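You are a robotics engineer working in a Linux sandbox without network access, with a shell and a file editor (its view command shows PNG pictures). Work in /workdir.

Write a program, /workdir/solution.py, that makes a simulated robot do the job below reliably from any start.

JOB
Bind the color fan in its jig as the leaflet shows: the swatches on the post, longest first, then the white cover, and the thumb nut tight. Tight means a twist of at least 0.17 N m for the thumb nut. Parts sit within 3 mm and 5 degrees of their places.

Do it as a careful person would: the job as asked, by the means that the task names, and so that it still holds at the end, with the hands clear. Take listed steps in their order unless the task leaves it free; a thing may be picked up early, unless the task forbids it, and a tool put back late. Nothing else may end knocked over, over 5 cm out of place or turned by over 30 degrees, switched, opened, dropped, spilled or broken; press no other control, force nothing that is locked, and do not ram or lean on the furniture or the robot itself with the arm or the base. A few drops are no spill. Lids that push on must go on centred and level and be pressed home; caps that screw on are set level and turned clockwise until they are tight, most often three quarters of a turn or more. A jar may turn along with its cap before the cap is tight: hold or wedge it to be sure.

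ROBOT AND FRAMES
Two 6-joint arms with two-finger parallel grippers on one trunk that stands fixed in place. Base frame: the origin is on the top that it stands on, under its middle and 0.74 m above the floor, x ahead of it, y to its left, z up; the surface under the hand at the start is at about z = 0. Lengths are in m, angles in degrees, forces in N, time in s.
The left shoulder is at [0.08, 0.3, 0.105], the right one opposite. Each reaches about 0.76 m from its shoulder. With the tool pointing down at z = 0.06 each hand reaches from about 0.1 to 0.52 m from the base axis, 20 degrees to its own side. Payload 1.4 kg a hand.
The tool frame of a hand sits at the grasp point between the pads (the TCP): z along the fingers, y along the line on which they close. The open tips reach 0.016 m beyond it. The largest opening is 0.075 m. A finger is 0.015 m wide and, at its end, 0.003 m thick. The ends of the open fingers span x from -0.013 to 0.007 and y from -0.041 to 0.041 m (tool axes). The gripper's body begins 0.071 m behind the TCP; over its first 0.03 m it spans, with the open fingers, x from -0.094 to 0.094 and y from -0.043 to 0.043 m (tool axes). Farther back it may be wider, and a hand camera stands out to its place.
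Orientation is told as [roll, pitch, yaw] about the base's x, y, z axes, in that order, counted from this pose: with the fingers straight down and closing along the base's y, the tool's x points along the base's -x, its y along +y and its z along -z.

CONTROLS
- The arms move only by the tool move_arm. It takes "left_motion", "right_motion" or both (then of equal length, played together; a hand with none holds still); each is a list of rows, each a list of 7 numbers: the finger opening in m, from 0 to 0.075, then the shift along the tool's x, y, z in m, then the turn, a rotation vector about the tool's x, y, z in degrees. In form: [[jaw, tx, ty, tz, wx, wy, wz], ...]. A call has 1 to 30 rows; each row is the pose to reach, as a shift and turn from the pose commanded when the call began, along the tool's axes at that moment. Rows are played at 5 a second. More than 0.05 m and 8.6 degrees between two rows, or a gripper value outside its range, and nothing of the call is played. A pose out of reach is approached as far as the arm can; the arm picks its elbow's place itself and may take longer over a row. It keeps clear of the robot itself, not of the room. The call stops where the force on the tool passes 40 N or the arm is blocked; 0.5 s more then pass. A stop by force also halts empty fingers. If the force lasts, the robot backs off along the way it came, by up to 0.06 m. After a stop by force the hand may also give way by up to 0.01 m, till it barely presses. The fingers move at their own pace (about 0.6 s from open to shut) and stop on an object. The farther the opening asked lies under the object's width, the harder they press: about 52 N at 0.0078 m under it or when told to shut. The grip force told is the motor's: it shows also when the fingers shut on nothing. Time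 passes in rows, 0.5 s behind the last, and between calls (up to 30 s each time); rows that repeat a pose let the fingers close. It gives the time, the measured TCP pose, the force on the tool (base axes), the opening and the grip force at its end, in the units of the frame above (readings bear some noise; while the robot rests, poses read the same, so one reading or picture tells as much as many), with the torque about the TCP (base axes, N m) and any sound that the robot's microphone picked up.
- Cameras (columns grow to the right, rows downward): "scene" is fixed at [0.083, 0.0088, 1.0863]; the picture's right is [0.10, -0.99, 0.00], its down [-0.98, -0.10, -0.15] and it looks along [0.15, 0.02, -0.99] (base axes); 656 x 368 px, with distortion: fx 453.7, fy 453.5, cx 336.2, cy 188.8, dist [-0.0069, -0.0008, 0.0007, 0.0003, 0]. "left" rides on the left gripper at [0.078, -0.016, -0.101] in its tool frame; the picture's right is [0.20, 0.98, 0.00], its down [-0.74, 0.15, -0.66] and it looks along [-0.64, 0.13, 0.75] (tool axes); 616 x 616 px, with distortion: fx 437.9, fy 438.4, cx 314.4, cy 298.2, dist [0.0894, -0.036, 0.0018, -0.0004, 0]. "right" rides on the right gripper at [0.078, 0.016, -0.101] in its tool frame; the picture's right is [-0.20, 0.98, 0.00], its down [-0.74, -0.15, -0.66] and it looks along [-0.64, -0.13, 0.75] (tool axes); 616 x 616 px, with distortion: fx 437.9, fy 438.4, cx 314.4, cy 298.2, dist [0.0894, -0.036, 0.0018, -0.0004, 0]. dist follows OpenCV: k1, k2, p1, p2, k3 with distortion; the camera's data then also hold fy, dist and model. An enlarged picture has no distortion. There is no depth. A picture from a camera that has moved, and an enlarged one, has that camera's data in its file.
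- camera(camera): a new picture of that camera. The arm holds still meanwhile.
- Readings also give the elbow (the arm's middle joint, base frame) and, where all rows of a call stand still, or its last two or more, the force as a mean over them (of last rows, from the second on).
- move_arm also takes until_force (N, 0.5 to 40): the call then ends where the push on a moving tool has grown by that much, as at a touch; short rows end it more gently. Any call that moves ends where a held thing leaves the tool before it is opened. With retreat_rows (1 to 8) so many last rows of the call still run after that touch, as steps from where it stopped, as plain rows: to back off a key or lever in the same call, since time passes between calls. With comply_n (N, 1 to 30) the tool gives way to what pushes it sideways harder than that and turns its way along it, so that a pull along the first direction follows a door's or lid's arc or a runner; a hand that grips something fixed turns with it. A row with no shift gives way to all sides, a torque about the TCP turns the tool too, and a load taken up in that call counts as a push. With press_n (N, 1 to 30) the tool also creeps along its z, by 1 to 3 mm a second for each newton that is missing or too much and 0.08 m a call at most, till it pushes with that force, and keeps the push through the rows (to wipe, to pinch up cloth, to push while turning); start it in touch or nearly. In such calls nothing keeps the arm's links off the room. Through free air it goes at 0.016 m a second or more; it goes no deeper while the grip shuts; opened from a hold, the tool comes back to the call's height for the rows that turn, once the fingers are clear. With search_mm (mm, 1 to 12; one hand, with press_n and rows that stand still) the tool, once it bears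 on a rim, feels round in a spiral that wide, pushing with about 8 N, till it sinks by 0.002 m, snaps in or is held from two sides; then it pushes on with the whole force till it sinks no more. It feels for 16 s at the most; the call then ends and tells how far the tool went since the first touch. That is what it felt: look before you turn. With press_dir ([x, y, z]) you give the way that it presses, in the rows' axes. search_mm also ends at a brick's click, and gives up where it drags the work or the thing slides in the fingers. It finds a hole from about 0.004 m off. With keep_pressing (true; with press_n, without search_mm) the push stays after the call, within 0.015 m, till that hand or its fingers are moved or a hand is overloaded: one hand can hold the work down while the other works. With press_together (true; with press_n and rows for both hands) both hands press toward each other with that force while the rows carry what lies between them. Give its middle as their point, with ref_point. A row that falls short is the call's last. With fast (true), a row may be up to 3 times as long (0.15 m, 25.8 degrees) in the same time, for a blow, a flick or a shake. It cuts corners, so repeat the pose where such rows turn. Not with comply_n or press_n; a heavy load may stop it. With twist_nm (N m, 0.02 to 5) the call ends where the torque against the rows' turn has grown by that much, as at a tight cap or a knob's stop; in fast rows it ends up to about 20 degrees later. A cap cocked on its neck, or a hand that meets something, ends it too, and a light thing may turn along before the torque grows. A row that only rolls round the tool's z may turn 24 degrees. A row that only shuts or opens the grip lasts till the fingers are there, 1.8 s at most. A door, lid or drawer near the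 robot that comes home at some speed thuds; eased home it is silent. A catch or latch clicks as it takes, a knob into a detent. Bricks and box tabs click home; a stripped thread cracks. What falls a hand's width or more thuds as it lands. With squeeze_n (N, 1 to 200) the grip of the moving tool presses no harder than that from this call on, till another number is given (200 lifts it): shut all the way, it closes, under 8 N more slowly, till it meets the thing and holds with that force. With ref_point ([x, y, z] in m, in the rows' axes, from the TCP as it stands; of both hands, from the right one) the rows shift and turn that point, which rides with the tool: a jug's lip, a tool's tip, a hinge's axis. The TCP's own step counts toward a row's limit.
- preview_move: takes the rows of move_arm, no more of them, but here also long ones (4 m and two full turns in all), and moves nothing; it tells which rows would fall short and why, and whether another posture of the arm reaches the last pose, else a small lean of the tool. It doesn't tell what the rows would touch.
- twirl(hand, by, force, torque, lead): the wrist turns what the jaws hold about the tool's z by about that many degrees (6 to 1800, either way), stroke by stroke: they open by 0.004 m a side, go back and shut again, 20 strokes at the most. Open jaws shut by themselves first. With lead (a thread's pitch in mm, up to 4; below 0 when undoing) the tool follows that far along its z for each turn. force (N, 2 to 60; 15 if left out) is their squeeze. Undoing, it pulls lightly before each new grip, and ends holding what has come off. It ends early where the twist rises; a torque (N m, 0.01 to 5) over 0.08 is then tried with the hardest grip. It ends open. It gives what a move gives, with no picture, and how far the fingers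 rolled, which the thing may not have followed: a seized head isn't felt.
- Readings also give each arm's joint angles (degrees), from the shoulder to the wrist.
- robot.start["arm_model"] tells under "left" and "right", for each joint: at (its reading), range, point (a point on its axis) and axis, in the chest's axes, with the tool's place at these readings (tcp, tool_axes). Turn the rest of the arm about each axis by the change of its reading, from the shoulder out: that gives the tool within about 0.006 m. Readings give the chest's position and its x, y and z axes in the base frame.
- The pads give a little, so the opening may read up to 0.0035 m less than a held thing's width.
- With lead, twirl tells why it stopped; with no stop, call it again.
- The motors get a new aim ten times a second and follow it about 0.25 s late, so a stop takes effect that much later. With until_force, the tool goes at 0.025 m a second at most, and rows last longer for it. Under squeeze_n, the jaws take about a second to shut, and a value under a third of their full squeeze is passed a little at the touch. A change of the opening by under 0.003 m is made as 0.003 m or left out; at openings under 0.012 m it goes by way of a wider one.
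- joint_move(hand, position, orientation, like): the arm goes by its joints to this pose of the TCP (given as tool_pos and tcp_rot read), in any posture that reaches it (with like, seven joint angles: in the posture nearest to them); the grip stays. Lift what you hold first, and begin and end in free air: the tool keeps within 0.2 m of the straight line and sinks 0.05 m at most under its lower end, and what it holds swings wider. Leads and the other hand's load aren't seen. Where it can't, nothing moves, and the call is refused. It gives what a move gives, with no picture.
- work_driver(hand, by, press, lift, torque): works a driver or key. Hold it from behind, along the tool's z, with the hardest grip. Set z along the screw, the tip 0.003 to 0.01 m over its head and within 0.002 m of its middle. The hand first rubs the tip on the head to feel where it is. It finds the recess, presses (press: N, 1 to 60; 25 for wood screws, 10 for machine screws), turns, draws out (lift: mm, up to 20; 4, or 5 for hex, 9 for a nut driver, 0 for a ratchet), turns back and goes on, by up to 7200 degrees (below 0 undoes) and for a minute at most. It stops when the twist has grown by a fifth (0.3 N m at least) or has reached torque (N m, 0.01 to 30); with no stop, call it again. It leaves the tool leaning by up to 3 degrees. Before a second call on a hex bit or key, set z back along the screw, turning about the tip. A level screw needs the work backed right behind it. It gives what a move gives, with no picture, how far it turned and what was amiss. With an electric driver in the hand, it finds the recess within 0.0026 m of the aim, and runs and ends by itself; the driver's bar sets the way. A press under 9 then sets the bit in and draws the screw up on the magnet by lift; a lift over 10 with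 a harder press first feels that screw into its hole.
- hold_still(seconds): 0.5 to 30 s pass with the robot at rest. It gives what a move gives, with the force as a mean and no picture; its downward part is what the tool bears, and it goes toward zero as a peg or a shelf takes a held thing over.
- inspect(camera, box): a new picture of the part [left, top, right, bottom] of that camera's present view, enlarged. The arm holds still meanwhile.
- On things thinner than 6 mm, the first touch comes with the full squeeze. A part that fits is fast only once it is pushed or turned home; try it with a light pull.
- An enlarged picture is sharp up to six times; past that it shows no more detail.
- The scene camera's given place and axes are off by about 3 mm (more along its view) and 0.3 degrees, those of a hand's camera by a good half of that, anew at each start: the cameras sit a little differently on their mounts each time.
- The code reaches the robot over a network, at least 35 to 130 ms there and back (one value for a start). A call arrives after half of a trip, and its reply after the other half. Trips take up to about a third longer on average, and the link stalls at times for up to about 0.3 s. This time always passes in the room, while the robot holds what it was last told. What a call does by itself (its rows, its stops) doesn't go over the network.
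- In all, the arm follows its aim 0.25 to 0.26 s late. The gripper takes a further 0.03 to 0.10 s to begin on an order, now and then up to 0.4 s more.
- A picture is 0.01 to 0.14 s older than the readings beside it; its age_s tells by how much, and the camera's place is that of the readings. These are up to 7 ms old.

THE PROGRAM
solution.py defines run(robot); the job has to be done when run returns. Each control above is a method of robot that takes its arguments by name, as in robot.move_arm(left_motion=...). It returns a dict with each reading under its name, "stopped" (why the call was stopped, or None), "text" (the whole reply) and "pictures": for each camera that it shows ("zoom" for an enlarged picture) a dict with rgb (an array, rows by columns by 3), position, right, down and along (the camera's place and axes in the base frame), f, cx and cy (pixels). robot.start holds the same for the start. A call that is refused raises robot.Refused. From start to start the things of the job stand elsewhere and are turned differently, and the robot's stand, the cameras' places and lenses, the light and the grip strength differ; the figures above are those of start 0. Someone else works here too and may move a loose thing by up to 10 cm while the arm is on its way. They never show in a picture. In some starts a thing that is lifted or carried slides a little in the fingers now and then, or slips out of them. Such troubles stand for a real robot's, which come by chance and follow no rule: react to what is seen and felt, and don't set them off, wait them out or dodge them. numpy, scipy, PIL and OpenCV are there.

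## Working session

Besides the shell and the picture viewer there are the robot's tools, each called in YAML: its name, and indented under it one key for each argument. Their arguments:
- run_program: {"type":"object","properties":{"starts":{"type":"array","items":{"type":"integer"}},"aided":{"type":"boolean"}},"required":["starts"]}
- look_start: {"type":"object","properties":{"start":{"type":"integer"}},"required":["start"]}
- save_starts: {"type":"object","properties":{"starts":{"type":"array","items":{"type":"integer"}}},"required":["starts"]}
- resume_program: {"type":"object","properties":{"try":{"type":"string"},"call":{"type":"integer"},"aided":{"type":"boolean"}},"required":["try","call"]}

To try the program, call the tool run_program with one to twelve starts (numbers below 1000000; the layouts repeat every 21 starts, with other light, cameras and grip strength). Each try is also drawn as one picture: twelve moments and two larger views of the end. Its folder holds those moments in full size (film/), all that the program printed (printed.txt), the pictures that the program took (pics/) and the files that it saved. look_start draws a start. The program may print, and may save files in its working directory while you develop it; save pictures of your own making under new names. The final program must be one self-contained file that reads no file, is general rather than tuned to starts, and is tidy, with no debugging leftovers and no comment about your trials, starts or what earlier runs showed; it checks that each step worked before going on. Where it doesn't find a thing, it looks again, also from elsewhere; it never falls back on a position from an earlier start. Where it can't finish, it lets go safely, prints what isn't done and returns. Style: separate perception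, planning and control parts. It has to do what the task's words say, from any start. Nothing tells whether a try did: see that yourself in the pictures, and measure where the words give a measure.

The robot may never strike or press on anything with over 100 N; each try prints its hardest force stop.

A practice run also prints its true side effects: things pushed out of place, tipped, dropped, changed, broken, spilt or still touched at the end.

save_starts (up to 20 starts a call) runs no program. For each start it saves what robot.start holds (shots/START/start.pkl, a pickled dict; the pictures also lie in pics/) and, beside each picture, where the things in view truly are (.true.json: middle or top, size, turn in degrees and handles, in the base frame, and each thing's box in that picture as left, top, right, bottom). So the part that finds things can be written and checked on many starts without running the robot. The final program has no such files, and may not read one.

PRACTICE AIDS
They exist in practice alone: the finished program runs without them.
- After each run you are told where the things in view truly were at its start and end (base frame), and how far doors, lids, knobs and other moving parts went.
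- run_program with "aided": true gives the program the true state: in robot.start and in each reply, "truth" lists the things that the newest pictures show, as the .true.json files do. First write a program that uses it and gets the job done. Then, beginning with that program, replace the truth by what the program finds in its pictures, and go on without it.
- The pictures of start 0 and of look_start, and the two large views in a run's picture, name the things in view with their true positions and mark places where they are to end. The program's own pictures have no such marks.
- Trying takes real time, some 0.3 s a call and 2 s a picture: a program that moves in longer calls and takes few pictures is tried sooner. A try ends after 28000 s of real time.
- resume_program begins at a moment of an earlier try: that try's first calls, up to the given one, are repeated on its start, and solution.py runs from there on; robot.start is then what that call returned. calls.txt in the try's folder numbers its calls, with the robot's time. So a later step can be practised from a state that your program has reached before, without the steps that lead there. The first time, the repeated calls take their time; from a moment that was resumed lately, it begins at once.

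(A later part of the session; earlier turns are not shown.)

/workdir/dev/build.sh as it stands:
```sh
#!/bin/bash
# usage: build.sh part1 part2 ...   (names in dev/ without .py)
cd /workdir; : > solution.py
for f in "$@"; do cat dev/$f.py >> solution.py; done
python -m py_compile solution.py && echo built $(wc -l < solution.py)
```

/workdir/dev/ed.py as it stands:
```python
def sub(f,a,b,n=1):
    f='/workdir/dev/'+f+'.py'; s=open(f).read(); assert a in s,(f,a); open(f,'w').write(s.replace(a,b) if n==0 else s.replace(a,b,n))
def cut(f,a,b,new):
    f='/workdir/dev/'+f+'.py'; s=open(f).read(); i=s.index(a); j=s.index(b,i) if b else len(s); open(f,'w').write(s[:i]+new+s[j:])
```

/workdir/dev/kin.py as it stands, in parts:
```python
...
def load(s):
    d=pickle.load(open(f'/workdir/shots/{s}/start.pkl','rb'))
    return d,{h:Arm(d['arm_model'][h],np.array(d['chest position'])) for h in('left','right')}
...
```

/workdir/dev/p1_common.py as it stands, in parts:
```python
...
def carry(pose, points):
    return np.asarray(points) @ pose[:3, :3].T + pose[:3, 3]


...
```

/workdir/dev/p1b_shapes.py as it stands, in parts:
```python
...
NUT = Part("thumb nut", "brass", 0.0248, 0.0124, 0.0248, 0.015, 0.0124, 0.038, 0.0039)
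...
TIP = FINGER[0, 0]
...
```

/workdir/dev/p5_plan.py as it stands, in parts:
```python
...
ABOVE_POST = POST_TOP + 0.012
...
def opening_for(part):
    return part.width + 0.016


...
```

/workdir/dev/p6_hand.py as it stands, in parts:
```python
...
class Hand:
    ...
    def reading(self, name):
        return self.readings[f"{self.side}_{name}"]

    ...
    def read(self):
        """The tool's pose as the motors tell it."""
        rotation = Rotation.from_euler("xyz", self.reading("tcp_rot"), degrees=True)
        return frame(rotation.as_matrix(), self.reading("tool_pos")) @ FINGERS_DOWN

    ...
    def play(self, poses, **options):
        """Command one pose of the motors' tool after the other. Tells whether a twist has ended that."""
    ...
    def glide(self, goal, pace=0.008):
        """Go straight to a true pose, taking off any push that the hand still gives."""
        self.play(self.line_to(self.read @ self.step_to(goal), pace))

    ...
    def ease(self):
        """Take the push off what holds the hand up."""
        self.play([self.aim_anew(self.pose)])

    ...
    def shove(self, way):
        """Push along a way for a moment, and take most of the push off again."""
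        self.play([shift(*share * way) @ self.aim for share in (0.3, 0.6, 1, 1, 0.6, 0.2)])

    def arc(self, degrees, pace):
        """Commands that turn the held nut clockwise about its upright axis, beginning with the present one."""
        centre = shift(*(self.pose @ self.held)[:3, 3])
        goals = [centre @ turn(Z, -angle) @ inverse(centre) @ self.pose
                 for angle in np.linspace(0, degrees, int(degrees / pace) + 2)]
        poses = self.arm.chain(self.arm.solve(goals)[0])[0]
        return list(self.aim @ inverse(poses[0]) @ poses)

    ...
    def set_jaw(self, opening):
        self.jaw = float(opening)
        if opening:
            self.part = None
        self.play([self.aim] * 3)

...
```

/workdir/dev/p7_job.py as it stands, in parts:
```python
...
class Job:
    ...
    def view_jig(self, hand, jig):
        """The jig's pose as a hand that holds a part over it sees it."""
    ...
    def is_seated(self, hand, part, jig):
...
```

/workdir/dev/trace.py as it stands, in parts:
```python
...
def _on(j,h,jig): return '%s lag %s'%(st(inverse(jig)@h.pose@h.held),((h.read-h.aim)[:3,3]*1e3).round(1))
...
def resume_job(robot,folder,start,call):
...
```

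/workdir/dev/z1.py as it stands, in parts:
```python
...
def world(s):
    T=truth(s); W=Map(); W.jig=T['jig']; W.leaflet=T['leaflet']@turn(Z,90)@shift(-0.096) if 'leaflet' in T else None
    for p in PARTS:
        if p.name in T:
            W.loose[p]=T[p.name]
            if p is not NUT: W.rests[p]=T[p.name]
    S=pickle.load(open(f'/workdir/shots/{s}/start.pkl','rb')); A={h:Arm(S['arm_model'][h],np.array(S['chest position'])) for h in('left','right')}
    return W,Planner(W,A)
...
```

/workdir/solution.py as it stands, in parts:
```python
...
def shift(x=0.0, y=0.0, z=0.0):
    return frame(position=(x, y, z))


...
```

```bash
cd /workdir; cat dev/p7_job.py; cat dev/e16.py
```

```text
# --------------------------------------------------------------------------------------
# Control: the job
# --------------------------------------------------------------------------------------

ATTEMPTS = 30
DABS = 0.0016 * np.array([(0, 0), (0, 0), (1, 0), (-1, 0), (0, 1), (0, -1), (0, 0), (1.8, 0), (-1.8, 0), (0, 0)])
OFF_POST = 0.0017   # a nut on the post lies farther off its place only when the fan is out of its pocket
ON_RIM = 0.001      # and farther toward the labels only when the fan's far end lies on the pocket's rim
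MOST_TURN = 3600    # the nut needs about six turns
SNUG = 0.12         # N m; at this twist the nut has come to bear
TIGHT = 0.24        # N m; the job asks for 0.17


class Impasse(Exception):
    """The job cannot go on."""


def part_way(seen, wanted, gain):
    """A pose at the wanted height that makes good only a share of the other differences."""
    pose = blend(seen, wanted, gain)
    pose[2, 3] = wanted[2, 3]
    return pose


class Job:
    def __init__(self, robot):
        self.robot = robot
        readings = {name: value for name, value in robot.start.items() if name != "pictures"}
        self.hands = {side: Hand(robot, side, readings) for side in ("left", "right")}
        self.world = Map()
        self.planner = Planner(self.world, {side: hand.arm for side, hand in self.hands.items()})
        self.searches_left = 3  # that may come to nothing

    # Getting about

    def travel(self, hand, goal):
        for _ in range(3):
            route = self.planner.route(hand.side, hand.angles, goal, hand.spheres(), hand.part)
            if route is None:
                raise Trouble(f"there is no clear way for the {hand.side} arm")
            hand.swing(route)
            if hand.is_at(goal):
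                return
        raise Trouble(f"the {hand.side} arm does not get where it is sent")

    def park(self, hand):
        if not hand.is_at(PARKED):
            self.travel(hand, PARKED)

    def park_both(self):
        for hand in self.hands.values():
            self.park(hand)

    def take_turn(self, side):
        """Give one hand the table."""
        for other in self.hands.values():
            if other.side != side:
                self.park(other)
        return self.hands[side]

    def rise(self, hand):
        """Straight up out of the things, then on to the height of the ways."""
        height = carry(hand.pose, TIP * Z)[2]
        if height < POST_TOP:
            hand.glide(shift(z=0.015) @ hand.pose, 0.004)
        if height < HOVER - 0.008:
            hand.swing([self.planner.hover(hand.side, hand.pose)], 0.01)

    # Finding things

    def scene_picture(self, region=None):
        """A picture of the scene camera, or an enlarged region of its view, with the robot marked as hidden."""
        picture = Picture(self.robot.inspect(camera="scene", box=region)["pictures"]["zoom"] if region
                          else self.robot.camera(camera="scene")["pictures"]["scene"])
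        picture.hide([MAST] + [body for hand in self.hands.values() for body in hand.arm.bodies(hand.angles)], 0.008)
        return picture

    def scene_pictures(self):
        """The scene camera's view of the table in enlarged pieces, then as a whole."""
        whole = self.scene_picture()
        return [self.scene_picture(region) for region in tiles_of(whole)] + [whole]

    def tour(self, postures):
        """Bring the hands into those of the postures that are clear, and yield the hand in each."""
        for side, posture in postures:
            hand = self.take_turn(side)
            route = self.planner.route(side, hand.angles, posture, hand.spheres())
            if route and self.planner.is_roomy(side, posture, hand.spheres()):
                hand.swing(route)
                yield hand

    def survey(self):
        """The first look round, with the arms in as many postures as it takes to show the leaflet and the jig.

        The leaflet comes first, because its drawings look like the parts.
        """
        world, pictures = self.world, self.scene_pictures()
        self.park_both()
        tour = self.tour(SURVEY)
        while True:
            fresh = self.scene_pictures()
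            pictures = fresh + pictures
            if world.leaflet is None:
                world.leaflet = measure_leaflet(fresh[-1])
            if world.leaflet is not None:
                world.read_overview(pictures)
            if world.jig is not None or not next(tour, None):
                return

    def search(self, name, found):
        """Look from above, then with each hand's camera, until `found()`."""
        while not found():
            if self.searches_left == 0:
                raise Impasse(f"the {name} is not found within reach")
            self.park_both()
            self.world.read_overview(self.scene_pictures())
            tour = self.tour(SEARCH)
            while not found() and (hand := next(tour, None)):
                self.world.read_picture(hand.look())
            if not found():
                self.searches_left -= 1
                self.world.false_leads.clear()

    def calibrate(self, hand):
        """Learn from a look at the jig how the arm differs from its readings."""
        world = self.world
        hand.arm.forget()
        hand.calibrate_mount()
        for height in HOVER + np.array([0.02, 0.06, 0.0]):
            self.travel(hand, self.planner.jig_view(hand.side, height))
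            fits = world.locate_jig(hand.look())
            pins = [agreement(fit, "pin") if fit else 0.0 for fit in fits]
            if pins[1] > max(pins[0] + 0.3, 0.7) and not world.stack:
                world.jig = world.jig @ END_FOR_END
                raise Trouble("the jig lies the other way round")
            if fits[0] and agreement(fits[0], "end", "pin") > 0.7:
                hand.learn(fits[0], world.jig)
                hand.calibrated = True
                return
        if not world.stack and not any(other.calibrated for other in self.hands.values()):
            world.jig = None
        raise Trouble("the jig does not lie as it was seen")

    # Picking up and putting down

    def sight(self, hand, part, grasp):
        """Go over a part and find it anew. Tells whether it lies about where it was expected."""
        expected = self.world.loose[part]
        if abs(hand.jaw - opening_for(part)) > 0.001:
            hand.set_jaw(opening_for(part))
        self.travel(hand, self.planner.part_view(hand.side, expected @ grasp))
        picture = hand.look()
        fit = self.world.locate(picture, part)
        self.world.read_picture(picture)
        if fit is None:
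            if self.world.loose[part] is expected:
                self.world.give_up_place(part)
            raise Trouble(f"the {part.name} is not where it was seen")
        if part is NUT:  # which side is up shows best in an enlargement
            fit = measure_nut(hand.look(region_round(picture, carry(fit.pose, middle_of(NUT)), 150)), fit.pose)
        seen = inverse(hand.pose) @ fit.pose
        if self.world.note_part(part, fit.pose):
            doubt = spread((0.02, 0.02, 0.0005), 3 if part is NUT else 0.3, 20)
            hand.learn(fit, self.world.loose[part], in_axes_of(fit.pose, doubt))
        spin = yaw_of(inverse(fit.pose) @ expected) if part is NUT else 0
        self.world.note_part(part, hand.pose @ seen @ turn(Z, spin))
        way, angle = gap_between(expected, self.world.loose[part])
        return way < 0.015 and angle < 6

    def get_over(self, hand, part, plan):
        """Bring the open hand over a part, going after it if it has moved. Gives its pose as this hand sees it."""
        cost = self.planner.cost_of_taking(part, plan)
        on_post = self.world.is_on_post(part, self.world.loose[part])
        for _ in range(3):
            is_there = self.sight(hand, part, plan.grasp.pose)
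            pose = self.world.loose[part]
            if self.planner.cost_of_taking(part, plan) > cost + 2 or self.world.is_on_post(part, pose) != on_post:
                break
            if is_there:
                return pose
        raise Trouble(f"the {part.name} has to be taken in another way")

    def follow(self, hand, part, pose):
        """Measure again a part that the hand is coming down on."""
        fit = track_part(hand.look(), part, pose, spread(0.003, 1, 1.5), (0.005, *FINE))
        if fit is None:
            raise Trouble(f"the {part.name} is not where it was a moment ago")
        return fit.pose

    def approach(self, hand, part, pose, grasp):
        """Come down until the open fingers are just over their place on a part. Gives the part's pose."""
        hand.glide(shift(z=0.022) @ pose @ grasp)
        pose = self.follow(hand, part, pose)
        hand.nudge(part_way(hand.pose, shift(z=0.008) @ pose @ grasp, 0.8))
        return pose

    def grip(self, hand, part, pose, grasp):
        """From close by, bring the fingers to their place on a part and shut them."""
        def is_within(across, upward):
            miss = (hand.pose - pose @ grasp)[:3, 3]
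            return (np.abs(miss) < (across, across, upward)).all()

        for _ in range(5):
            pose = self.follow(hand, part, pose)
            if is_within(0.002, 0.0015 if part is NUT else 0.001):
                break
            hand.nudge(part_way(hand.pose, pose @ grasp, 0.8))
        if not is_within(0.004, 0.003):
            raise Trouble(f"the hand does not get to the {part.name}")
        if abs(depth_of(part, grasp)) < 0.001 and pose[2, 3] < RAIL_TOP / 2:
            hand.nudge(shift(z=-0.0015) @ hand.pose)
        held = inverse(hand.pose) @ pose
        hand.set_jaw(0)
        if not hand.holds(part):
            raise Trouble(f"the fingers missed the {part.name}")
        hand.part, hand.held = part, shift(y=-held[1, 3]) @ held

    def check_hold(self, hand, picture, anew=False):
        """See whether the part has slid in the fingers; if so, measure in an enlargement how it lies."""
        part, before = hand.part, hand.pose @ hand.held
        fit = track_part(picture, part, before, spread(0.002, 2, 1.5))
        if fit is None or not hand.holds(part):
            raise Trouble(f"the {part.name} is not seen in the fingers")
        if anew or has_moved(picture, before, fit.pose):
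            middle = (carry(fit.pose, part.height * Z) + carry(hand.pose, TIP * Z)) / 2
            closer = hand.look(region_round(picture, middle, 210))
            doubt = fit.covariance + spread(0.001, 0.3, 0.3)
            fit = measure_part(closer, part, fit.pose, doubt, (0.0008, 0.0005, 0.0003))
            hand.held = inverse(hand.pose) @ fit.pose

    def set_down(self, hand, spot):
        part = hand.part
        goal = spot @ letting_go(part, inverse(hand.held))
        self.travel(hand, self.planner.hover(hand.side, goal))
        hand.glide(shift(z=0.015) @ goal)
        hand.glide(shift(z=-0.003) @ goal, 0.003)
        hand.glide(hand.pose)
        self.world.loose[part] = at_rest(part, spot)
        hand.set_jaw(opening_for(part))

    # Work at the post

    def view_jig(self, hand, jig):
        """The jig's pose as a hand that holds a part over it sees it."""
        picture = hand.look()
        self.check_hold(hand, picture)
        hidden = picture.covered_by([carry(inverse(hand.mount) @ hand.held, body_of(hand.part))], 0.001)
        for doubt, reaches in ((spread(0.0015, 0.7, 0.7), FINE), (spread(0.005, 2, 2), COARSE)):
            fit = measure_jig(picture, jig, doubt, self.world.stack, reaches, hidden)
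            if fit is not None:
                return fit.pose
        hand.calibrated = False
        raise Trouble("the jig is not seen under the hand")

    def thread_on(self, hand):
        """Bring the held part's hole over the post's tip and onto it. Gives the jig's pose as seen there."""
        part, jig = hand.part, self.world.jig
        tip = shift(z=POST_TOP)
        if part is NUT:  # the hand comes down turned for the first stroke
            tip = tip @ turn(Z, self.planner.nut_stroke(hand.side)[0] + yaw_of(NUT_GRASP @ hand.held))

        def toward(offset, gain):
            pose = part_way(hand.pose @ hand.held, jig @ shift(*offset) @ tip, gain)
            return pose @ inverse(hand.held)

        self.travel(hand, self.planner.hover(hand.side, jig @ tip @ inverse(hand.held)))
        for height, gain in ((0.011, 1.0), (0.004, 0.7), (-0.006, 0.6)):
            jig = self.view_jig(hand, jig)
            if not self.planner.suits_post(hand.side, part, hand.held):
                raise Trouble(f"the {part.name} lies badly in the fingers")
            hand.nudge(toward((0, 0, height), gain), 0.003 if height > 0 else 0.002)
        for x, y in DABS:
            if hand.height_over(jig) < entry_of(part):
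                return jig
            jig = self.view_jig(hand, jig)
            hand.dab(toward((x, y, -0.006), 0.75), 0.010)
        raise Trouble(f"the {part.name} does not go over the post")

    def lower(self, hand, jig):
        """Take a swatch down the post, past the step, and let go of it over its seat."""
        def toward(height):
            return part_way(hand.pose @ hand.held, jig @ shift(z=height), 0.6) @ inverse(hand.held)

        part = hand.part
        hand.nudge(toward(POST_STEP - 0.005), 0.002)
        for radius in (0.002, 0.003, 0.002, 0.003):
            if hand.height_over(jig) > POST_STEP - 0.0009:
                hand.dab(toward(POST_STEP - 0.005), 0.008)
            if hand.height_over(jig) > POST_STEP - 0.0009:
                hand.wriggle(toward(POST_STEP - 0.004), radius)
        release = part.seat + max(0.0, depth_of(part, inverse(hand.held)))
        if release + 0.002 < hand.height_over(jig) < POST_STEP - 0.0009:
            hand.nudge(toward(release))
        self.world.loose[part] = hand.pose @ hand.held
        hand.set_jaw(part.width + 0.012)

    def is_seated(self, hand, part, jig):
        picture = hand.look()
        fit = measure_jig(picture, jig, spread(0.003, 1, 1), self.world.stack + [part], (0.005, *FINE))
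        if fit is None:
            return False
        seat = fit.pose @ shift(z=part.seat)
        play = 0.003 if part is NUT else 0.0004
        fit = measure_part(picture, part, seat, spread((play, play, 0.003), 1.5, 2), (0.004, *FINE))
        x, y, z = carry(inverse(seat), fit.pose[:3, 3])
        along, across, upward = (ON_RIM, OFF_POST, 0.0022) if part is NUT else (0.003, 0.003, 0.004)
        return is_plain(picture, part, fit) and gap_between(seat, fit.pose)[1] < 3.5 \
            and x < along and np.hypot(x, y) < across and abs(z) < upward

    def bind(self, hand, jig):
        """Finish with a held part that has the post in its hole."""
        part = hand.part
        if part is NUT:
            self.tighten(hand, jig)
        else:
            self.lower(hand, jig)
        hand.glide(shift(z=ABOVE_POST - carry(hand.pose, TIP * Z)[2]) @ hand.pose)
        if not self.is_seated(hand, part, jig):
            raise Trouble(f"the {part.name} is not seen on its seat")
        self.world.add_to_stack(part)

    def settle_fan(self, hand, jig):
        """With the nut in hand, work the fan back into its pocket if it has ridden up. Gives the jig's pose."""
        world = self.world
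        for count, radius in enumerate((0.004, 0.006, 0.005) * 3):
            jig = self.view_jig(hand, jig)
            nut = (hand.pose @ hand.held)[:3, 3]
            x, y, z = carry(inverse(jig), nut)
            if x > ON_RIM and world.nut_is_threaded and count < 2:
                hand.shove(-2 * radius * jig[:3, 0] - 0.002 * Z)
            elif np.hypot(x, y) < OFF_POST and z < world.nut_height + 0.002:
                world.nut_height = min(world.nut_height, z)
                return jig
            else:
                hand.dab(shift(*(carry(jig, (x / 4, y / 4, z - 0.006)) - nut)) @ hand.pose, 0.008)
                hand.wriggle(shift(z=-0.006) @ hand.pose, radius)
                hand.ease()
        raise Trouble("the fan does not lie in its pocket")

    def tighten(self, hand, jig):
        """Screw the nut down stroke by stroke until it bears on the cover, then pull it tight."""
        first, angle = self.planner.nut_stroke(hand.side)
        hand.ease()
        snug = False
        for _ in range(MOST_TURN // angle):
            jig = self.settle_fan(hand, jig)
            nut = self.world.loose[NUT] = flat((hand.pose @ hand.held)[:3, 3], yaw_of(jig) + first)
            if not snug or hand.height_over(jig) > NUT.seat + 0.002:
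                snug = hand.screw(angle, SNUG)
            elif hand.strain(min(angle, 120), TIGHT + 0.08) > TIGHT:
                return
            else:
                snug = False
            self.grip(hand, NUT, nut, NUT_GRASP)
        raise Trouble("the thumb nut does not get tight")

    # The order of things

    def try_part(self, part):
        """One go at bringing a part to its seat, or to a better place to take it from."""
        self.search("jig", lambda: self.world.jig is not None)
        if part is NUT and self.world.nut_is_threaded:
            self.world.loose[NUT] = self.world.jig @ shift(z=self.world.nut_height)
        self.search(part.name, lambda: part in self.world.loose)
        plan = self.planner.choose(part)
        if plan is None:
            self.world.give_up_place(part)
            raise Trouble(f"the {part.name} lies where no hand can take it")
        try:
            self.carry_out(plan, part)
        except Trouble:
            self.planner.failures.append((part, plan))
            raise

    def carry_out(self, plan, part):
        hand = self.take_turn(plan.side)
        if not hand.calibrated:
            self.calibrate(hand)
        grasp = plan.grasp.pose
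        pose = self.get_over(hand, part, plan)
        if not self.world.is_on_post(part, pose):
            self.grip(hand, part, self.approach(hand, part, pose, grasp), grasp)
            self.rise(hand)
            self.check_hold(hand, hand.look(), True)
            if plan.spot is None:
                self.bind(hand, self.thread_on(hand))
            else:
                self.set_down(hand, plan.spot)
        elif part is not NUT and self.is_seated(hand, part, self.world.jig):
            self.world.add_to_stack(part)
        else:  # it hangs on the post; lifting it could take the whole fan out of the jig
            self.grip(hand, part, self.approach(hand, part, pose, grasp), grasp)
            self.bind(hand, self.view_jig(hand, self.world.jig))
        self.rise(hand)

    def free_hands(self):
        """Put down what a trouble has left in a hand, and bring both hands up."""
        for hand in self.hands.values():
            part = hand.part
            if part is not None:
                pose = hand.pose @ hand.held
                on_post = self.world.is_on_post(part, pose)
                self.world.loose[part] = pose if on_post else at_rest(part, pose)
                if hand.holds(part) and not on_post:
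                    self.rise(hand)
                    spot = self.planner.spot_for(hand.side, part, hand.held, pose)
                    self.set_down(hand, grounded(part, pose) if spot is None else spot)
            if hand.jaw == 0:
                hand.set_jaw(opening_for(COVER))
            self.rise(hand)

    def persist(self, step, is_done, attempts=ATTEMPTS):
        """Repeat a step, each time from empty hands, until it has had its effect. Tells whether it has."""
        for _ in range(attempts):
            try:
                self.free_hands()
                step()
            except Trouble as trouble:
                print(f"Trouble: {trouble}.")
            if is_done():
                return True
        return False

    def work(self):
        """Bind the parts in their order."""
        world = self.world
        self.persist(self.survey, lambda: world.leaflet is not None, 2)
        for part in PARTS:
            if not self.persist(functools.partial(self.try_part, part), lambda: part in world.stack):
                raise Impasse(f"the {part.name} does not get to its seat")

    def withdraw(self):
        self.persist(self.park_both, lambda: all(hand.jaw and hand.is_at(PARKED) for hand in self.hands.values()), 4)


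def run(robot):
    job = Job(robot)
    try:
        job.work()
    except Impasse as impasse:
        print(f"Giving up: {impasse}.")
    finally:
        job.withdraw()
    missing = [part.name for part in PARTS if part not in job.world.stack]
    print(f"Not done: {', '.join(missing)}." if missing else "The fan is bound and its nut is tight.")

def _run(robot):
    j,s=resume_job(robot.r,'031_start61',61,224); h=j.hands['right']; jig=s['jig']; h.aim=shift(-0.0003,-0.0011,-0.0003)@h.read
    j.world.nut_height=0.038; h.free_twists=[0.07]*5; h.lead=0
    j.bind(h,jig); j.withdraw()
    sys.stdout.flush(); print(''.join(l[:130]+'\n' for l in open('log.txt').read().split('\n')),file=sys.__stdout__)
```

```bash
cd /workdir; cat dev/p6_hand.py
```

```text
# --------------------------------------------------------------------------------------
# Control: one hand
# --------------------------------------------------------------------------------------

PUSH = 0.012  # a command this much deeper makes the soft arm push with about 6 N


class Trouble(Exception):
    """A step did not work out."""


class Hand:
    """Moves one hand in the frame of the map and takes its pictures."""

    def __init__(self, robot, side, readings):
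        self.robot, self.side, self.readings = robot, side, readings
        self.arm = Arm(robot.start["arm_model"][side], np.array(robot.start["chest position"]))
        self.mount = inverse(self.read) @ Picture(robot.start["pictures"][side]).pose
        self.aim = self.read    # the pose last commanded
        self.lead = 0.0         # by how much that lay above the tool, when last in free air
        self.jaw = WIDE_OPEN
        self.part = None        # the part between the fingers
        self.held = None        # its pose in the tool's frame
        self.free_twists = []   # the twists read while the nut ran freely
        self.calibrated = False

    def reading(self, name):
        return self.readings[f"{self.side}_{name}"]

    @property
    def read(self):
        """The tool's pose as the motors tell it."""
        rotation = Rotation.from_euler("xyz", self.reading("tcp_rot"), degrees=True)
        return frame(rotation.as_matrix(), self.reading("tool_pos")) @ FINGERS_DOWN

    @property
    def angles(self):
        return np.radians(np.array(self.reading("joint angles"))[JOINTS])

    @property
    def pose(self):
        """The best estimate of the tool's true pose."""
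        return self.arm.true_pose(self.angles, self.read)

    @property
    def gap(self):
        return self.reading("finger_gap")

    @property
    def twist(self):
        """The torque against a clockwise turn, friction included."""
        return self.reading("wrist_torque")[2]

    def is_at(self, angles):
        return np.abs(self.angles - angles).max() < np.radians(6)

    def holds(self, part):
        return self.jaw == 0 and abs(self.gap - part.width) < 0.005

    def height_over(self, jig):
        """How high the held part is in the frame of the jig."""
        return (inverse(jig) @ self.pose @ self.held)[2, 3]

    def spheres(self):
        """Spheres that fill the hand and what it holds."""
        if self.part is None:
            return hand_spheres(self.jaw)
        points = carry(self.held, body_of(self.part))
        return np.vstack([hand_spheres(self.gap), np.c_[points, np.full(len(points), 0.002)]])

    def play(self, poses, **options):
        """Command one pose of the motors' tool after the other. Tells whether a twist has ended that."""
        for first in range(0, len(poses), 30):
            chunk = poses[first:first + 30]
            steps = [to_step(inverse(self.aim) @ pose) for pose in chunk]
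            rows = [[self.jaw, *step[:3].tolist(), *np.degrees(step[3:]).tolist()] for step in steps]
            try:
                reply = self.robot.move_arm(**{f"{self.side}_motion": rows}, **options)
            except self.robot.Refused as refusal:
                raise Trouble(f"a move was refused ({refusal})") from refusal
            self.readings.update({name: value for name, value in reply.items() if name != "pictures"})
            self.aim = self.read if reply["stopped"] or "out of reach" in reply["text"] else chunk[-1]
            if reply["stopped"] and "twist_nm" in options and "torque grew" in reply["stopped"]:
                return True
            if reply["stopped"]:
                raise Trouble(reply["stopped"])
        return False

    def line_to(self, aim, pace):
        way, angle = gap_between(self.aim, aim)
        count = int(max(way / pace, angle / min(6.0, 400 * pace))) + 1
        return [blend(self.aim, aim, (i + 1) / count) for i in range(count)]

    def step_to(self, goal):
        """The step of the motors' tool that takes the true tool to `goal`."""
        angles, room = self.arm.solve([self.pose, goal])
        if room.min() < -60:
            return inverse(self.pose) @ goal
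        here, there = self.arm.chain(angles)[0]
        return inverse(here) @ there

    def glide(self, goal, pace=0.008):
        """Go straight to a true pose, taking off any push that the hand still gives."""
        self.play(self.line_to(self.read @ self.step_to(goal), pace))

    def nudge(self, goal, pace=0.003):
        """From free air, go a little further to a true pose, keeping the lead that the joints' friction needs."""
        self.lead = (self.aim - self.read)[2, 3]
        self.play(self.line_to(self.aim @ self.step_to(goal), pace))

    def aim_anew(self, goal):
        """The command for a true pose, when the last nudge has been held up on its way down."""
        return shift(z=self.lead - (self.aim - self.read)[2, 3]) @ self.aim @ self.step_to(goal)

    def ease(self):
        """Take the push off what holds the hand up."""
        self.play([self.aim_anew(self.pose)])

    def dab(self, goal, lift):
        """Lift the hand a little off what holds it up, and come down anew toward a true pose."""
        aim = self.aim_anew(goal)
        self.play([shift(z=lift) @ self.aim] + [shift(z=share * lift) @ aim for share in np.linspace(1, 0, 6)])

    def wriggle(self, goal, radius):
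        """Push toward a true pose and stroke to and fro across it, so that a hole finds its way over an edge."""
        aim = self.aim_anew(goal)
        stroke = radius * np.array([0.7, 1, 0.3, -0.7, -1, -0.3])
        self.play([shift(*way * direction) @ aim for direction in circle(1.0, 3) for way in stroke] + [aim])

    def shove(self, way):
        """Push along a way for a moment, and take most of the push off again."""
        self.play([shift(*share * way) @ self.aim for share in (0.3, 0.6, 1, 1, 0.6, 0.2)])

    def arc(self, degrees, pace):
        """Commands that turn the held nut clockwise about its upright axis, beginning with the present one."""
        centre = shift(*(self.pose @ self.held)[:3, 3])
        goals = [centre @ turn(Z, -angle) @ inverse(centre) @ self.pose
                 for angle in np.linspace(0, degrees, int(degrees / pace) + 2)]
        poses = self.arm.chain(self.arm.solve(goals)[0])[0]
        return list(self.aim @ inverse(poses[0]) @ poses)

    def come_back(self, path):
        """Let go of the nut and turn back over it along the commands that it has been turned by.

        Some of the push has to stay until then, or the hand may lift the fan out of its pocket.
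        """
        self.set_jaw(opening_for(NUT))
        back = [shift(z=PUSH) @ aim for aim in path[::-2] + path[:1]]
        self.play(back + [blend(back[-1], path[0], 0.5), path[0]], fast=True)

    def screw(self, degrees, twist):
        """One stroke: push on the held nut and turn it, let go, and come back. Tells whether it met the twist."""
        path = self.arc(degrees, 7.5)
        self.play([shift(z=-share * PUSH) @ path[0] for share in (0.5, 1)])
        met = self.play([shift(z=-PUSH) @ aim for aim in path[1:]], twist_nm=twist)
        if met:
            done = np.argmin([gap_between(aim, self.aim)[1] for aim in path])
            path = [shift(z=PUSH / 4) @ aim for aim in path[:done + 1]]
        else:
            self.free_twists.append(self.twist)
            self.play([shift(z=PUSH / 2) @ self.aim])
        self.come_back(path)
        return met

    def strain(self, degrees, twist):
        """A stroke in small steps, up to this twist beyond the friction. Gives the twist that was reached."""
        friction = max(0.08, np.median(self.free_twists)) if len(self.free_twists) > 2 else 0.12
        path, reached = self.arc(degrees, 4), [0.0]
        for aim in path[1:]:
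            self.play([shift(z=-PUSH) @ aim] * 3)
            reached.append(self.twist - friction)
            if reached[-1] > twist or reached[-1] < max(reached) - 0.12:  # or the fingers slip
                break
        self.play([shift(z=PUSH / 2) @ self.aim])
        self.come_back(path[:len(reached)])
        return max(reached)

    def swing(self, route, pace=0.03):
        """Move through rows of joint angles."""
        path = []
        for start, end in zip([self.angles, *route], route):
            poses = self.arm.chain(np.linspace(start, end, 9))[0]
            way, angle = np.max([gap_between(a, b) for a, b in zip(poses, poses[1:])], 0) * 8
            count = int(max(way / pace, angle / 6.5)) + 1
            path += list(self.arm.chain(np.linspace(start, end, count + 1)[1:])[0])
        self.aim = self.read
        offset = inverse(self.arm.chain(self.angles)[0][0]) @ self.read
        self.play([pose @ offset for pose in path])
        self.aim = self.read

    def set_jaw(self, opening):
        self.jaw = float(opening)
        if opening:
            self.part = None
        self.play([self.aim] * 3)

    def calibrate_mount(self):
        """Find from the sight of the fingertips where the camera truly sits."""
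        reply = self.robot.inspect(camera=self.side, box=[150, 110, 480, 440])
        self.mount = measure_mount(Picture(reply["pictures"]["zoom"]), self.mount, self.gap)

    def learn(self, fit, pose, doubt=0):
        """Refine the arm's model from a fit of a thing whose true pose is known within `doubt`."""
        self.arm.learn(self.angles, self.read, inverse(self.pose) @ fit.pose, pose, fit.covariance + doubt)

    def look(self, region=None):
        """A picture, or an enlarged region of one, placed in the map and with the hand marked as hidden."""
        if region is None:
            picture = Picture(self.robot.camera(camera=self.side)["pictures"][self.side])
        else:
            picture = Picture(self.robot.inspect(camera=self.side, box=region)["pictures"]["zoom"])
        picture.pose = self.pose @ self.mount
        picture.hidden = picture.covered_by([carry(inverse(self.mount), body)
                                             for body in gripper_bodies(self.gap)], 0.0015)
        return picture
```

```bash
cd /workdir; grep -n "shove\|SHOVED" dev/*.py | grep -v "^dev/p[67]" ; python - <<'E'
exec(open('/workdir/dev/ed.py').read())
cut('p6_hand','    def shove(self, way):','    def arc(self, degrees, pace):','''    def shove(self, direction, distance):
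        """Push sideways, harder and harder, until the hand has gone that far. Then take most of the push off."""
        start, aim = self.pose, shift(z=-0.002) @ self.aim
        for reach in np.linspace(0.004, 0.012, 9):
            self.play([shift(*reach * direction) @ aim] * 2)
            if (self.pose - start)[:3, 3] @ direction > distance:
                break
        self.play([shift(*share * reach * direction) @ aim for share in (0.6, 0.25)])

''')
sub('p7_job','hand.shove(-2 * radius * jig[:3, 0] - 0.002 * Z)','hand.shove(-jig[:3, 0], x + 0.001)')
E
sed -n '/def shove/,/def come_back/p' dev/p6_hand.py; cat dev/b.sh; grep -n "shove" dev/trace.py; dev/b.sh dbg trace e16; tail -12 solution.py
```

```text
dev/trace.py:47:_wrap(Hand,'shove',lambda r,h,w:' #%d SHOVED %s'%(h.robot.n,_on(0,h,LAST['J'])))
    def shove(self, direction, distance):
        """Push sideways, harder and harder, until the hand has gone that far. Then take most of the push off."""
        start, aim = self.pose, shift(z=-0.002) @ self.aim
        for reach in np.linspace(0.004, 0.012, 9):
            self.play([shift(*reach * direction) @ aim] * 2)
            if (self.pose - start)[:3, 3] @ direction > distance:
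                break
        self.play([shift(*share * reach * direction) @ aim for share in (0.6, 0.25)])

    def arc(self, degrees, pace):
        """Commands that turn the held nut clockwise about its upright axis, beginning with the present one."""
        centre = shift(*(self.pose @ self.held)[:3, 3])
        goals = [centre @ turn(Z, -angle) @ inverse(centre) @ self.pose
                 for angle in np.linspace(0, degrees, int(degrees / pace) + 2)]
        poses = self.arm.chain(self.arm.solve(goals)[0])[0]
        return list(self.aim @ inverse(poses[0]) @ poses)

    def come_back(self, path):
#!/bin/bash
/workdir/dev/build.sh p1_common p1b_shapes p2_fit p3_outline p3b_map p4_arm p5_plan p6_hand p7_job "$@"
47:_wrap(Hand,'shove',lambda r,h,w:' #%d SHOVED %s'%(h.robot.n,_on(0,h,LAST['J'])))
built 2297
    R=Spy(robot); R.start=S; j=Job(R); s=pickle.load(open(f'/workdir/runs/{folder}/states.pkl','rb'))[call]; _restore(j,s)
    for h in j.hands.values(): h.readings.update(now); h.aim=h.read
    if 'left_tool_pos' not in now: h.readings.update(R.hold_still(seconds=0.5))
    for h in j.hands.values(): h.aim=h.read
    if 'aim' in s: j.hands[s['side']].aim=s['aim']
    return j,s

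def _run(robot):
    j,s=resume_job(robot.r,'031_start61',61,224); h=j.hands['right']; jig=s['jig']; h.aim=shift(-0.0003,-0.0011,-0.0003)@h.read
    j.world.nut_height=0.038; h.free_twists=[0.07]*5; h.lead=0
    j.bind(h,jig); j.withdraw()
    sys.stdout.flush(); print(''.join(l[:130]+'\n' for l in open('log.txt').read().split('\n')),file=sys.__stdout__)
```

```bash
cd /workdir; sed -i "s/lambda r,h,w:' #%d SHOVED/lambda r,h,*w:' #%d SHOVED/" dev/trace.py; dev/b.sh dbg trace e16
```

```text
built 2297
```

resume_program:
  try: "031_start61"
  call: 332

```text
start 61: the program ran to its end; ended at 534 s after 30 calls; force stops 0; side effects: none; picture: runs/041_start61/film.png
truly, at the start (base frame, m): red swatch middle [0.342, -0.428, 0.014], turned -71.0 degrees; orange swatch middle [0.311, 0.122, 0.014], turned -96.0 degrees; yellow swatch middle [0.176, 0.136, 0.014], turned -96.0 degrees; green swatch middle [0.406, -0.406, 0.014], turned -71.0 degrees; blue swatch middle [0.244, 0.129, 0.014], turned -96.0 degrees; fan front cover middle [0.277, -0.449, 0.014], turned -71.0 degrees; thumb nut middle [0.25, -0.157, 0.008], turned -53.0 degrees; drying rest middle [0.342, -0.428, 0.006], turned -71.0 degrees; fan back cover middle [0.318, -0.15, 0.028], turned -90.0 degrees; drying rest middle [0.244, 0.129, 0.006], turned -96.0 degrees; fan leaflet middle [0.589, -0.076, 0.133], turned -76.0 degrees
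truly, at the end (base frame, m): red swatch middle [0.318, -0.144, 0.018], turned -91.0 degrees; orange swatch middle [0.318, -0.137, 0.021], turned -91.0 degrees; yellow swatch middle [0.318, -0.13, 0.025], turned -90.0 degrees; green swatch middle [0.318, -0.123, 0.029], turned -90.0 degrees; blue swatch middle [0.318, -0.116, 0.033], turned -90.0 degrees; fan front cover middle [0.318, -0.109, 0.037], turned -91.0 degrees; thumb nut middle [0.318, -0.076, 0.046], turned 55.0 degrees; drying rest middle [0.342, -0.427, 0.006], turned -71.0 degrees; drying rest middle [0.244, 0.129, 0.006], turned -96.0 degrees
TIGHTEN at 0 [  1.30  -0.13  38.04 |  0.69 -1.03 -44.25] lag [0.3 1.1 0.3]
 #2 post [  1.31  -0.19  37.77 |  0.68 -1.14 -44.20] lag [ 0.6  1.1 -0.1] held [ 0.7  0.1 19.2] jig [ 0.1  0.1 -0.4] | p0 0.86 br 
 #6 SHOVED [ -0.02  -0.18  37.83 |  0.75 -1.19 -44.41] lag [0.6 0.9 2. ]
 #7 post [  0.35   0.02  37.78 |  0.71 -1.26 -44.45] lag [0.6 0.9 2. ] held [ 0.7  0.1 19.2] jig [-0.3 -0.1 -0.4] | p1 0.86 br 12/
 #11 screw 180 met True free [0.07]
 follow (317 -78 37.8 y125.1 l1.0) tips [ 0.8 -0.3  4.1] p2 0.92 br 19/19 ho 17/24 si 61/63
 gripped z 37.5
 #14 post [  0.30   0.20  37.60 |  1.15 -0.00 -145.12] lag [ 0.6  0.8 -0.5] held [ 0.8  0.  20.1] jig [-0.1  0.  -0.5] | p3 0.94 b
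 #25 STRAIN 0.33 free [0.07, 0.07, 0.07, 0.07, 0.07]
 SEATED True thumb nut [  0.72   0.38  -0.36 |  0.19 -1.07 -0.16] p4 0.93 br 18/18 ho 22/24 si 58/63 t=524


 #25 STRAIN 0.33 free [0.07, 0.07, 0.07, 0.07, 0.07]
 SEATED True thumb nut [  0.72   0.38  -0.36 |  0.19 -1.07 -0.16] p4 0.93 br 18/18 ho 22/24 si 58/63 t=524
real time 62
```

```bash
cd /workdir; cat dev/trace.py | head -120; python - <<'E'
import json,glob
f=sorted(glob.glob('/workdir/shots/61/pics/*true.json')+glob.glob('/workdir/shots/61/*true.json'))
print(f)
if f: print(json.dumps(json.load(open(f[0])))[:900])
E
```

```text
# ---- debugging hooks
import time,traceback
PICS=[]
def _wrap(cls,name,show):
    f=getattr(cls,name) if cls else globals()[name]
    def g(*a,**k):
        try: r=f(*a,**k)
        except Trouble as e: print('   !',name,e); raise
        t=show(r,*a,**k)
        if t is not None: print(t)
        return r
    if cls: setattr(cls,name,g)
    else: globals()[name]=g
def _fs(f): return '%.2f '%agreement(f)+' '.join('%s %d/%d'%(k[:2],f.found[k],f.expected[k]) for k in f.found)
def _pl(p): return '(%.0f %.0f %.1f y%.1f l%.1f)'%(*p[:3,3]*1e3,yaw_of(p),lean_of(p))
def _gd(g): R=g.pose; return 'x%.0f h%.0f p%.0f r%.0f d%.1f'%(carry(R,TIP*Z)[0]*1e3,np.degrees(np.arctan2(R[0,1],R[1,1])),-np.degrees(np.arcsin(R[2,0])),np.degrees(np.arcsin(R[2,1])),depth_of(SWATCHES[0],R)*1e3)
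def _look(p,h,region=None):
    p.n=len(PICS); p.call=h.robot.n
    PICS.append(dict(call=h.robot.n,side=h.side,pose=p.pose,focal=p.focal,centre=p.centre,dist=p.dist,mount=h.mount,gap=h.gap,part=h.part and h.part.name,held=h.held,region=region,fits=[],read=h.read,aim=h.aim,stack=len(JOB[0].world.stack)))
    cv2.imwrite('p%d.png'%p.n,p.rgb[...,::-1].astype(np.uint8),[cv2.IMWRITE_PNG_COMPRESSION,1])
def _fit(kind):
    def show(f,p,*a,**k):
        if hasattr(p,'n') and f is not None: PICS[p.n]['fits'].append((a[0].name if kind=='part' else 'jig',f.pose))
        p.last=getattr(p,'last',{}); p.last[kind]=f; LAST[kind]=(getattr(p,'n',-1),f)
    return show
LAST={}; JOB=[]
def _lf(kind): n,f=LAST[kind]; return 'p%d '%n+(_fs(f) if f is not None else 'none')
_wrap(Hand,'look',_look); _wrap(None,'measure_part',_fit('part')); _wrap(None,'measure_jig',_fit('jig'))
_wrap(Planner,'choose',lambda r,s,part:'#%d PLAN %s %s'%(JOB[0].robot.n,part.name,r and '%s %s %s'%(r.side,_gd(r.grasp),'' if r.spot is None else _pl(r.spot))))
_wrap(Map,'read_overview',lambda r,w,p:'overview %d pics jig %s leaflet %s '%(len(p),w.jig is not None and _pl(w.jig),w.leaflet is not None and _pl(w.leaflet))+' '.join(k.colour+_pl(v) for k,v in w.loose.items()))
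_wrap(None,'measure_leaflet',lambda r,p:'#%d leaflet %s'%(JOB[0].robot.n,r is not None and _pl(r)))
_wrap(Map,'give_up_place',lambda r,w,part:' false lead %s %s'%(part.name,(w.false_leads[-1][1]*1e3).round()))
_wrap(Job,'search',lambda r,j,name,f:None if j.robot.n in STATES and name=='jig' or j.robot.n-max(STATES)<3 else '#%d searched %s jig %s '%(j.robot.n,name,j.world.jig is not None and _pl(j.world.jig))+' '.join(k.colour+_pl(v) for k,v in j.world.loose.items()))
_wrap(Map,'locate_jig',lambda r,w,p:' jig p%d '%p.n+' | '.join('None' if f is None else _fs(f)+st(inverse(w.jig)@f.pose) for f in r))
_wrap(Map,'locate',lambda r,w,p,part:' locate p%d %s'%(p.n,r and _pl(r.pose)+' '+_fs(r)))
_wrap(None,'measure_nut',lambda r,p,g:'  nut p%d %s %s'%(p.n,_pl(r.pose),_fs(r)) if hasattr(p,'n') and PICS[p.n]['region'] else None)
_wrap(Hand,'learn',lambda r,h,fit,*a:LAST.update(learn=fit))
_wrap(Job,'calibrate',lambda r,j,h:' calibrated %s p%d %s %s'%(h.side,len(PICS)-1,_fs(LAST['learn']),st(inverse(j.world.jig)@LAST['learn'].pose)))
_wrap(Job,'follow',lambda r,j,h,part,pose:' follow %s tips %s %s'%(_pl(r),(carry(inverse(r)@h.pose,TIP*Z)*1e3).round(1),_lf('part')))
def _on(j,h,jig): return '%s lag %s'%(st(inverse(jig)@h.pose@h.held),((h.read-h.aim)[:3,3]*1e3).round(1))
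def _vj(r,j,h,jig):
    LAST['J']=r; return ' #%d post %s held %s jig %s | %s | %s'%(j.robot.n,_on(j,h,r),(h.held[:3,3]*1e3).round(1),((inverse(j.world.jig)@r)[:3,3]*1e3).round(1),_lf('part'),_lf('jig'))
_wrap(Job,'view_jig',_vj)
_wrap(Hand,'wriggle',lambda r,h,g,rad:' #%d wriggled %s'%(h.robot.n,_on(0,h,LAST['J'])))
_wrap(Hand,'shove',lambda r,h,*w:' #%d SHOVED %s'%(h.robot.n,_on(0,h,LAST['J'])))
_wrap(Hand,'dab',lambda r,h,g,l:' #%d dabbed %s'%(h.robot.n,_on(0,h,LAST['J'])))
_wrap(Hand,'nudge',lambda r,h,g,p=0:' #%d nudged %s'%(h.robot.n,_on(0,h,LAST['J'])) if h.part and h.height_over(LAST['J'])<0.048 else None)
_wrap(Job,'check_hold',lambda r,j,h,p,anew=False:' held %s depth %.1f %s'%(st(h.held)[:21],depth_of(h.part,inverse(h.held))*1e3,_lf('part')) if anew or LAST['part'][0]!=p.n else None)
_wrap(Job,'is_seated',lambda r,j,h,part,jig:' SEATED %s %s %s %s t=%.0f'%(r,part.name,st(inverse(LAST['jig'][1].pose@shift(z=part.seat))@LAST['part'][1].pose) if LAST['jig'][1] else 'nojig',_lf('part'),h.readings['clock']))
_wrap(Hand,'screw',lambda r,h,d,t:' #%d screw %d met %s free %s'%(h.robot.n,d,r,h.free_twists[-1:]))
_wrap(Hand,'strain',lambda r,h,d,t:' #%d STRAIN %.2f free %s'%(h.robot.n,r,h.free_twists))
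_wrap(Job,'grip',lambda r,j,h,part,pose,g:' gripped z %.1f'%(h.height_over(LAST['J'])*1e3) if part is NUT and 'J' in LAST else None)
_init=Job.__init__
def _init2(s,robot): _init(s,robot); JOB.append(s)
Job.__init__=_init2
_run=run
def _state(j): return dict(world=dict(jig=j.world.jig,leaflet=j.world.leaflet,loose={k.name:v for k,v in j.world.loose.items()},rests={k.name:v for k,v in j.world.rests.items()},nut_height=j.world.nut_height,stack=[k.name for k in j.world.stack]),hands={k:dict(errors=h.arm.errors,doubt=h.arm.doubt,mount=h.mount,jaw=h.jaw,cal=h.calibrated,part=h.part and h.part.name,held=h.held) for k,h in j.hands.items()})
def _restore(j,s):
    N={p.name:p for p in PARTS}; w=s['world']; W=j.world; W.jig,W.leaflet=w['jig'],w['leaflet']; W.loose={N[k]:v for k,v in w['loose'].items()}; W.rests={N[k]:v for k,v in w['rests'].items()}; W.stack=[N[k] for k in w['stack']]; W.nut_height=w.get('nut_height',POST_TOP)
    for k,d in s['hands'].items(): h=j.hands[k]; h.arm.errors,h.arm.doubt,h.mount,h.jaw,h.calibrated,h.part,h.held=d['errors'],d['doubt'],d['mount'],d['jaw'],d['cal'],d['part'] and N[d['part']],d['held']
STATES={}
_try=Job.try_part
def _try2(j,part): STATES[j.robot.n]=_state(j); pickle.dump(STATES,open('states.pkl','wb')); pickle.dump(PICS,open('pics.pkl','wb')); return _try(j,part)
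_tt=Job.tighten
def _tt2(j,h,jig): STATES[j.robot.n]=dict(_state(j),jig=jig,aim=h.aim,side=h.side); print('TIGHTEN at',j.robot.n,_on(j,h,jig)); return _tt(j,h,jig)
Job.tighten=_tt2
Job.try_part=_try2
def run(robot):
    out=sys.stdout; sys.stdout=open('log.txt','w',buffering=1); t0=time.time()
    try: _run(Spy(robot))
    except BaseException: traceback.print_exc(file=sys.stdout)
    finally:
        pickle.dump(PICS,open('pics.pkl','wb')); pickle.dump(STATES,open('states.pkl','wb')); print('real time %.0f'%(time.time()-t0)); sys.stdout=out
        print(''.join(l[:200] for l in open('log.txt').readlines()[-3:]))
def resume_job(robot,folder,start,call):
    S=pickle.load(open(f'/workdir/shots/{start}/start.pkl','rb')); now={k:v for k,v in robot.start.items() if k not in('pictures','arm_model')}
    R=Spy(robot); R.start=S; j=Job(R); s=pickle.load(open(f'/workdir/runs/{folder}/states.pkl','rb'))[call]; _restore(j,s)
    for h in j.hands.values(): h.readings.update(now); h.aim=h.read
    if 'left_tool_pos' not in now: h.readings.update(R.hold_still(seconds=0.5))
    for h in j.hands.values(): h.aim=h.read
    if 'aim' in s: j.hands[s['side']].aim=s['aim']
    return j,s
['/workdir/shots/61/pics/000_left.true.json', '/workdir/shots/61/pics/000_right.true.json', '/workdir/shots/61/pics/000_scene.true.json']
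{"time_s": 0.0, "things": [{"name": "red swatch", "centre": [0.342, -0.428, 0.014], "size": [0.17, 0.034, 0.004], "yaw": -71.0, "tilt": 0, "foot_top_z": [0.012, 0.016]}, {"name": "orange swatch", "centre": [0.311, 0.122, 0.014], "size": [0.156, 0.034, 0.004], "yaw": -96.0, "tilt": 0, "foot_top_z": [0.012, 0.016]}, {"name": "yellow swatch", "centre": [0.176, 0.136, 0.014], "size": [0.142, 0.034, 0.004], "yaw": -96.0, "tilt": 0, "foot_top_z": [0.012, 0.016]}, {"name": "green swatch", "centre": [0.406, -0.406, 0.014], "size": [0.128, 0.034, 0.004], "yaw": -71.0, "tilt": 0, "foot_top_z": [0.012, 0.016]}, {"name": "blue swatch", "centre": [0.244, 0.129, 0.014], "size": [0.114, 0.034, 0.004], "yaw": -96.0, "tilt": 0, "foot_top_z": [0.012, 0.016]}, {"name": "fan front cover", "centre": [0.277, -0.449, 0.014], "size": [0.1, 0.034, 0.004], "yaw": -71.0, "tilt": 0, "foot_top_z": [0.012, 0.016]}, {
```

```bash
cd /workdir; cat > dev/e17.py <<'E'

def _run(robot):
    j,s=resume_job(robot.r,'031_start61',61,224); h=j.hands['right']; jig=s['jig']; h.aim=shift(-0.0003,-0.0011,-0.0003)@h.read
    j.world.nut_height=0.038; h.free_twists=[0.07]*5; h.lead=0
    def truth():
        t=robot.r.camera(camera='right').get('truth')
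        t=t['things'] if isinstance(t,dict) else t
        print('   TRUTH',[(x['name'][:9],x['centre'],x['tilt']) for x in t if x['name'] in('red swatch','thumb nut','fan back cover')])
    h.ease(); jig=j.view_jig(h,jig); truth(); aim=shift(z=-0.002)@h.aim
    for reach in (0.004,0.006,0.008,0.010,0.012):
        h.play([shift(*-reach*jig[:3,0])@aim]*2); print('reach',reach,_on(0,h,jig),h.reading('force')); jig=j.view_jig(h,jig); truth()
    h.play([shift(*-share*reach*jig[:3,0])@aim for share in (0.6,0.25)]); jig=j.view_jig(h,jig); truth()
    h.set_jaw(opening_for(NUT)); h.glide(shift(z=ABOVE_POST - carry(h.pose, TIP * Z)[2]) @ h.pose); j.is_seated(h,NUT,jig); truth()
    sys.stdout.flush(); print(''.join(l[:170]+'\n' for l in open('log.txt').read().split('\n')),file=sys.__stdout__)
E
dev/b.sh dbg trace e17
```

```text
built 2305
```

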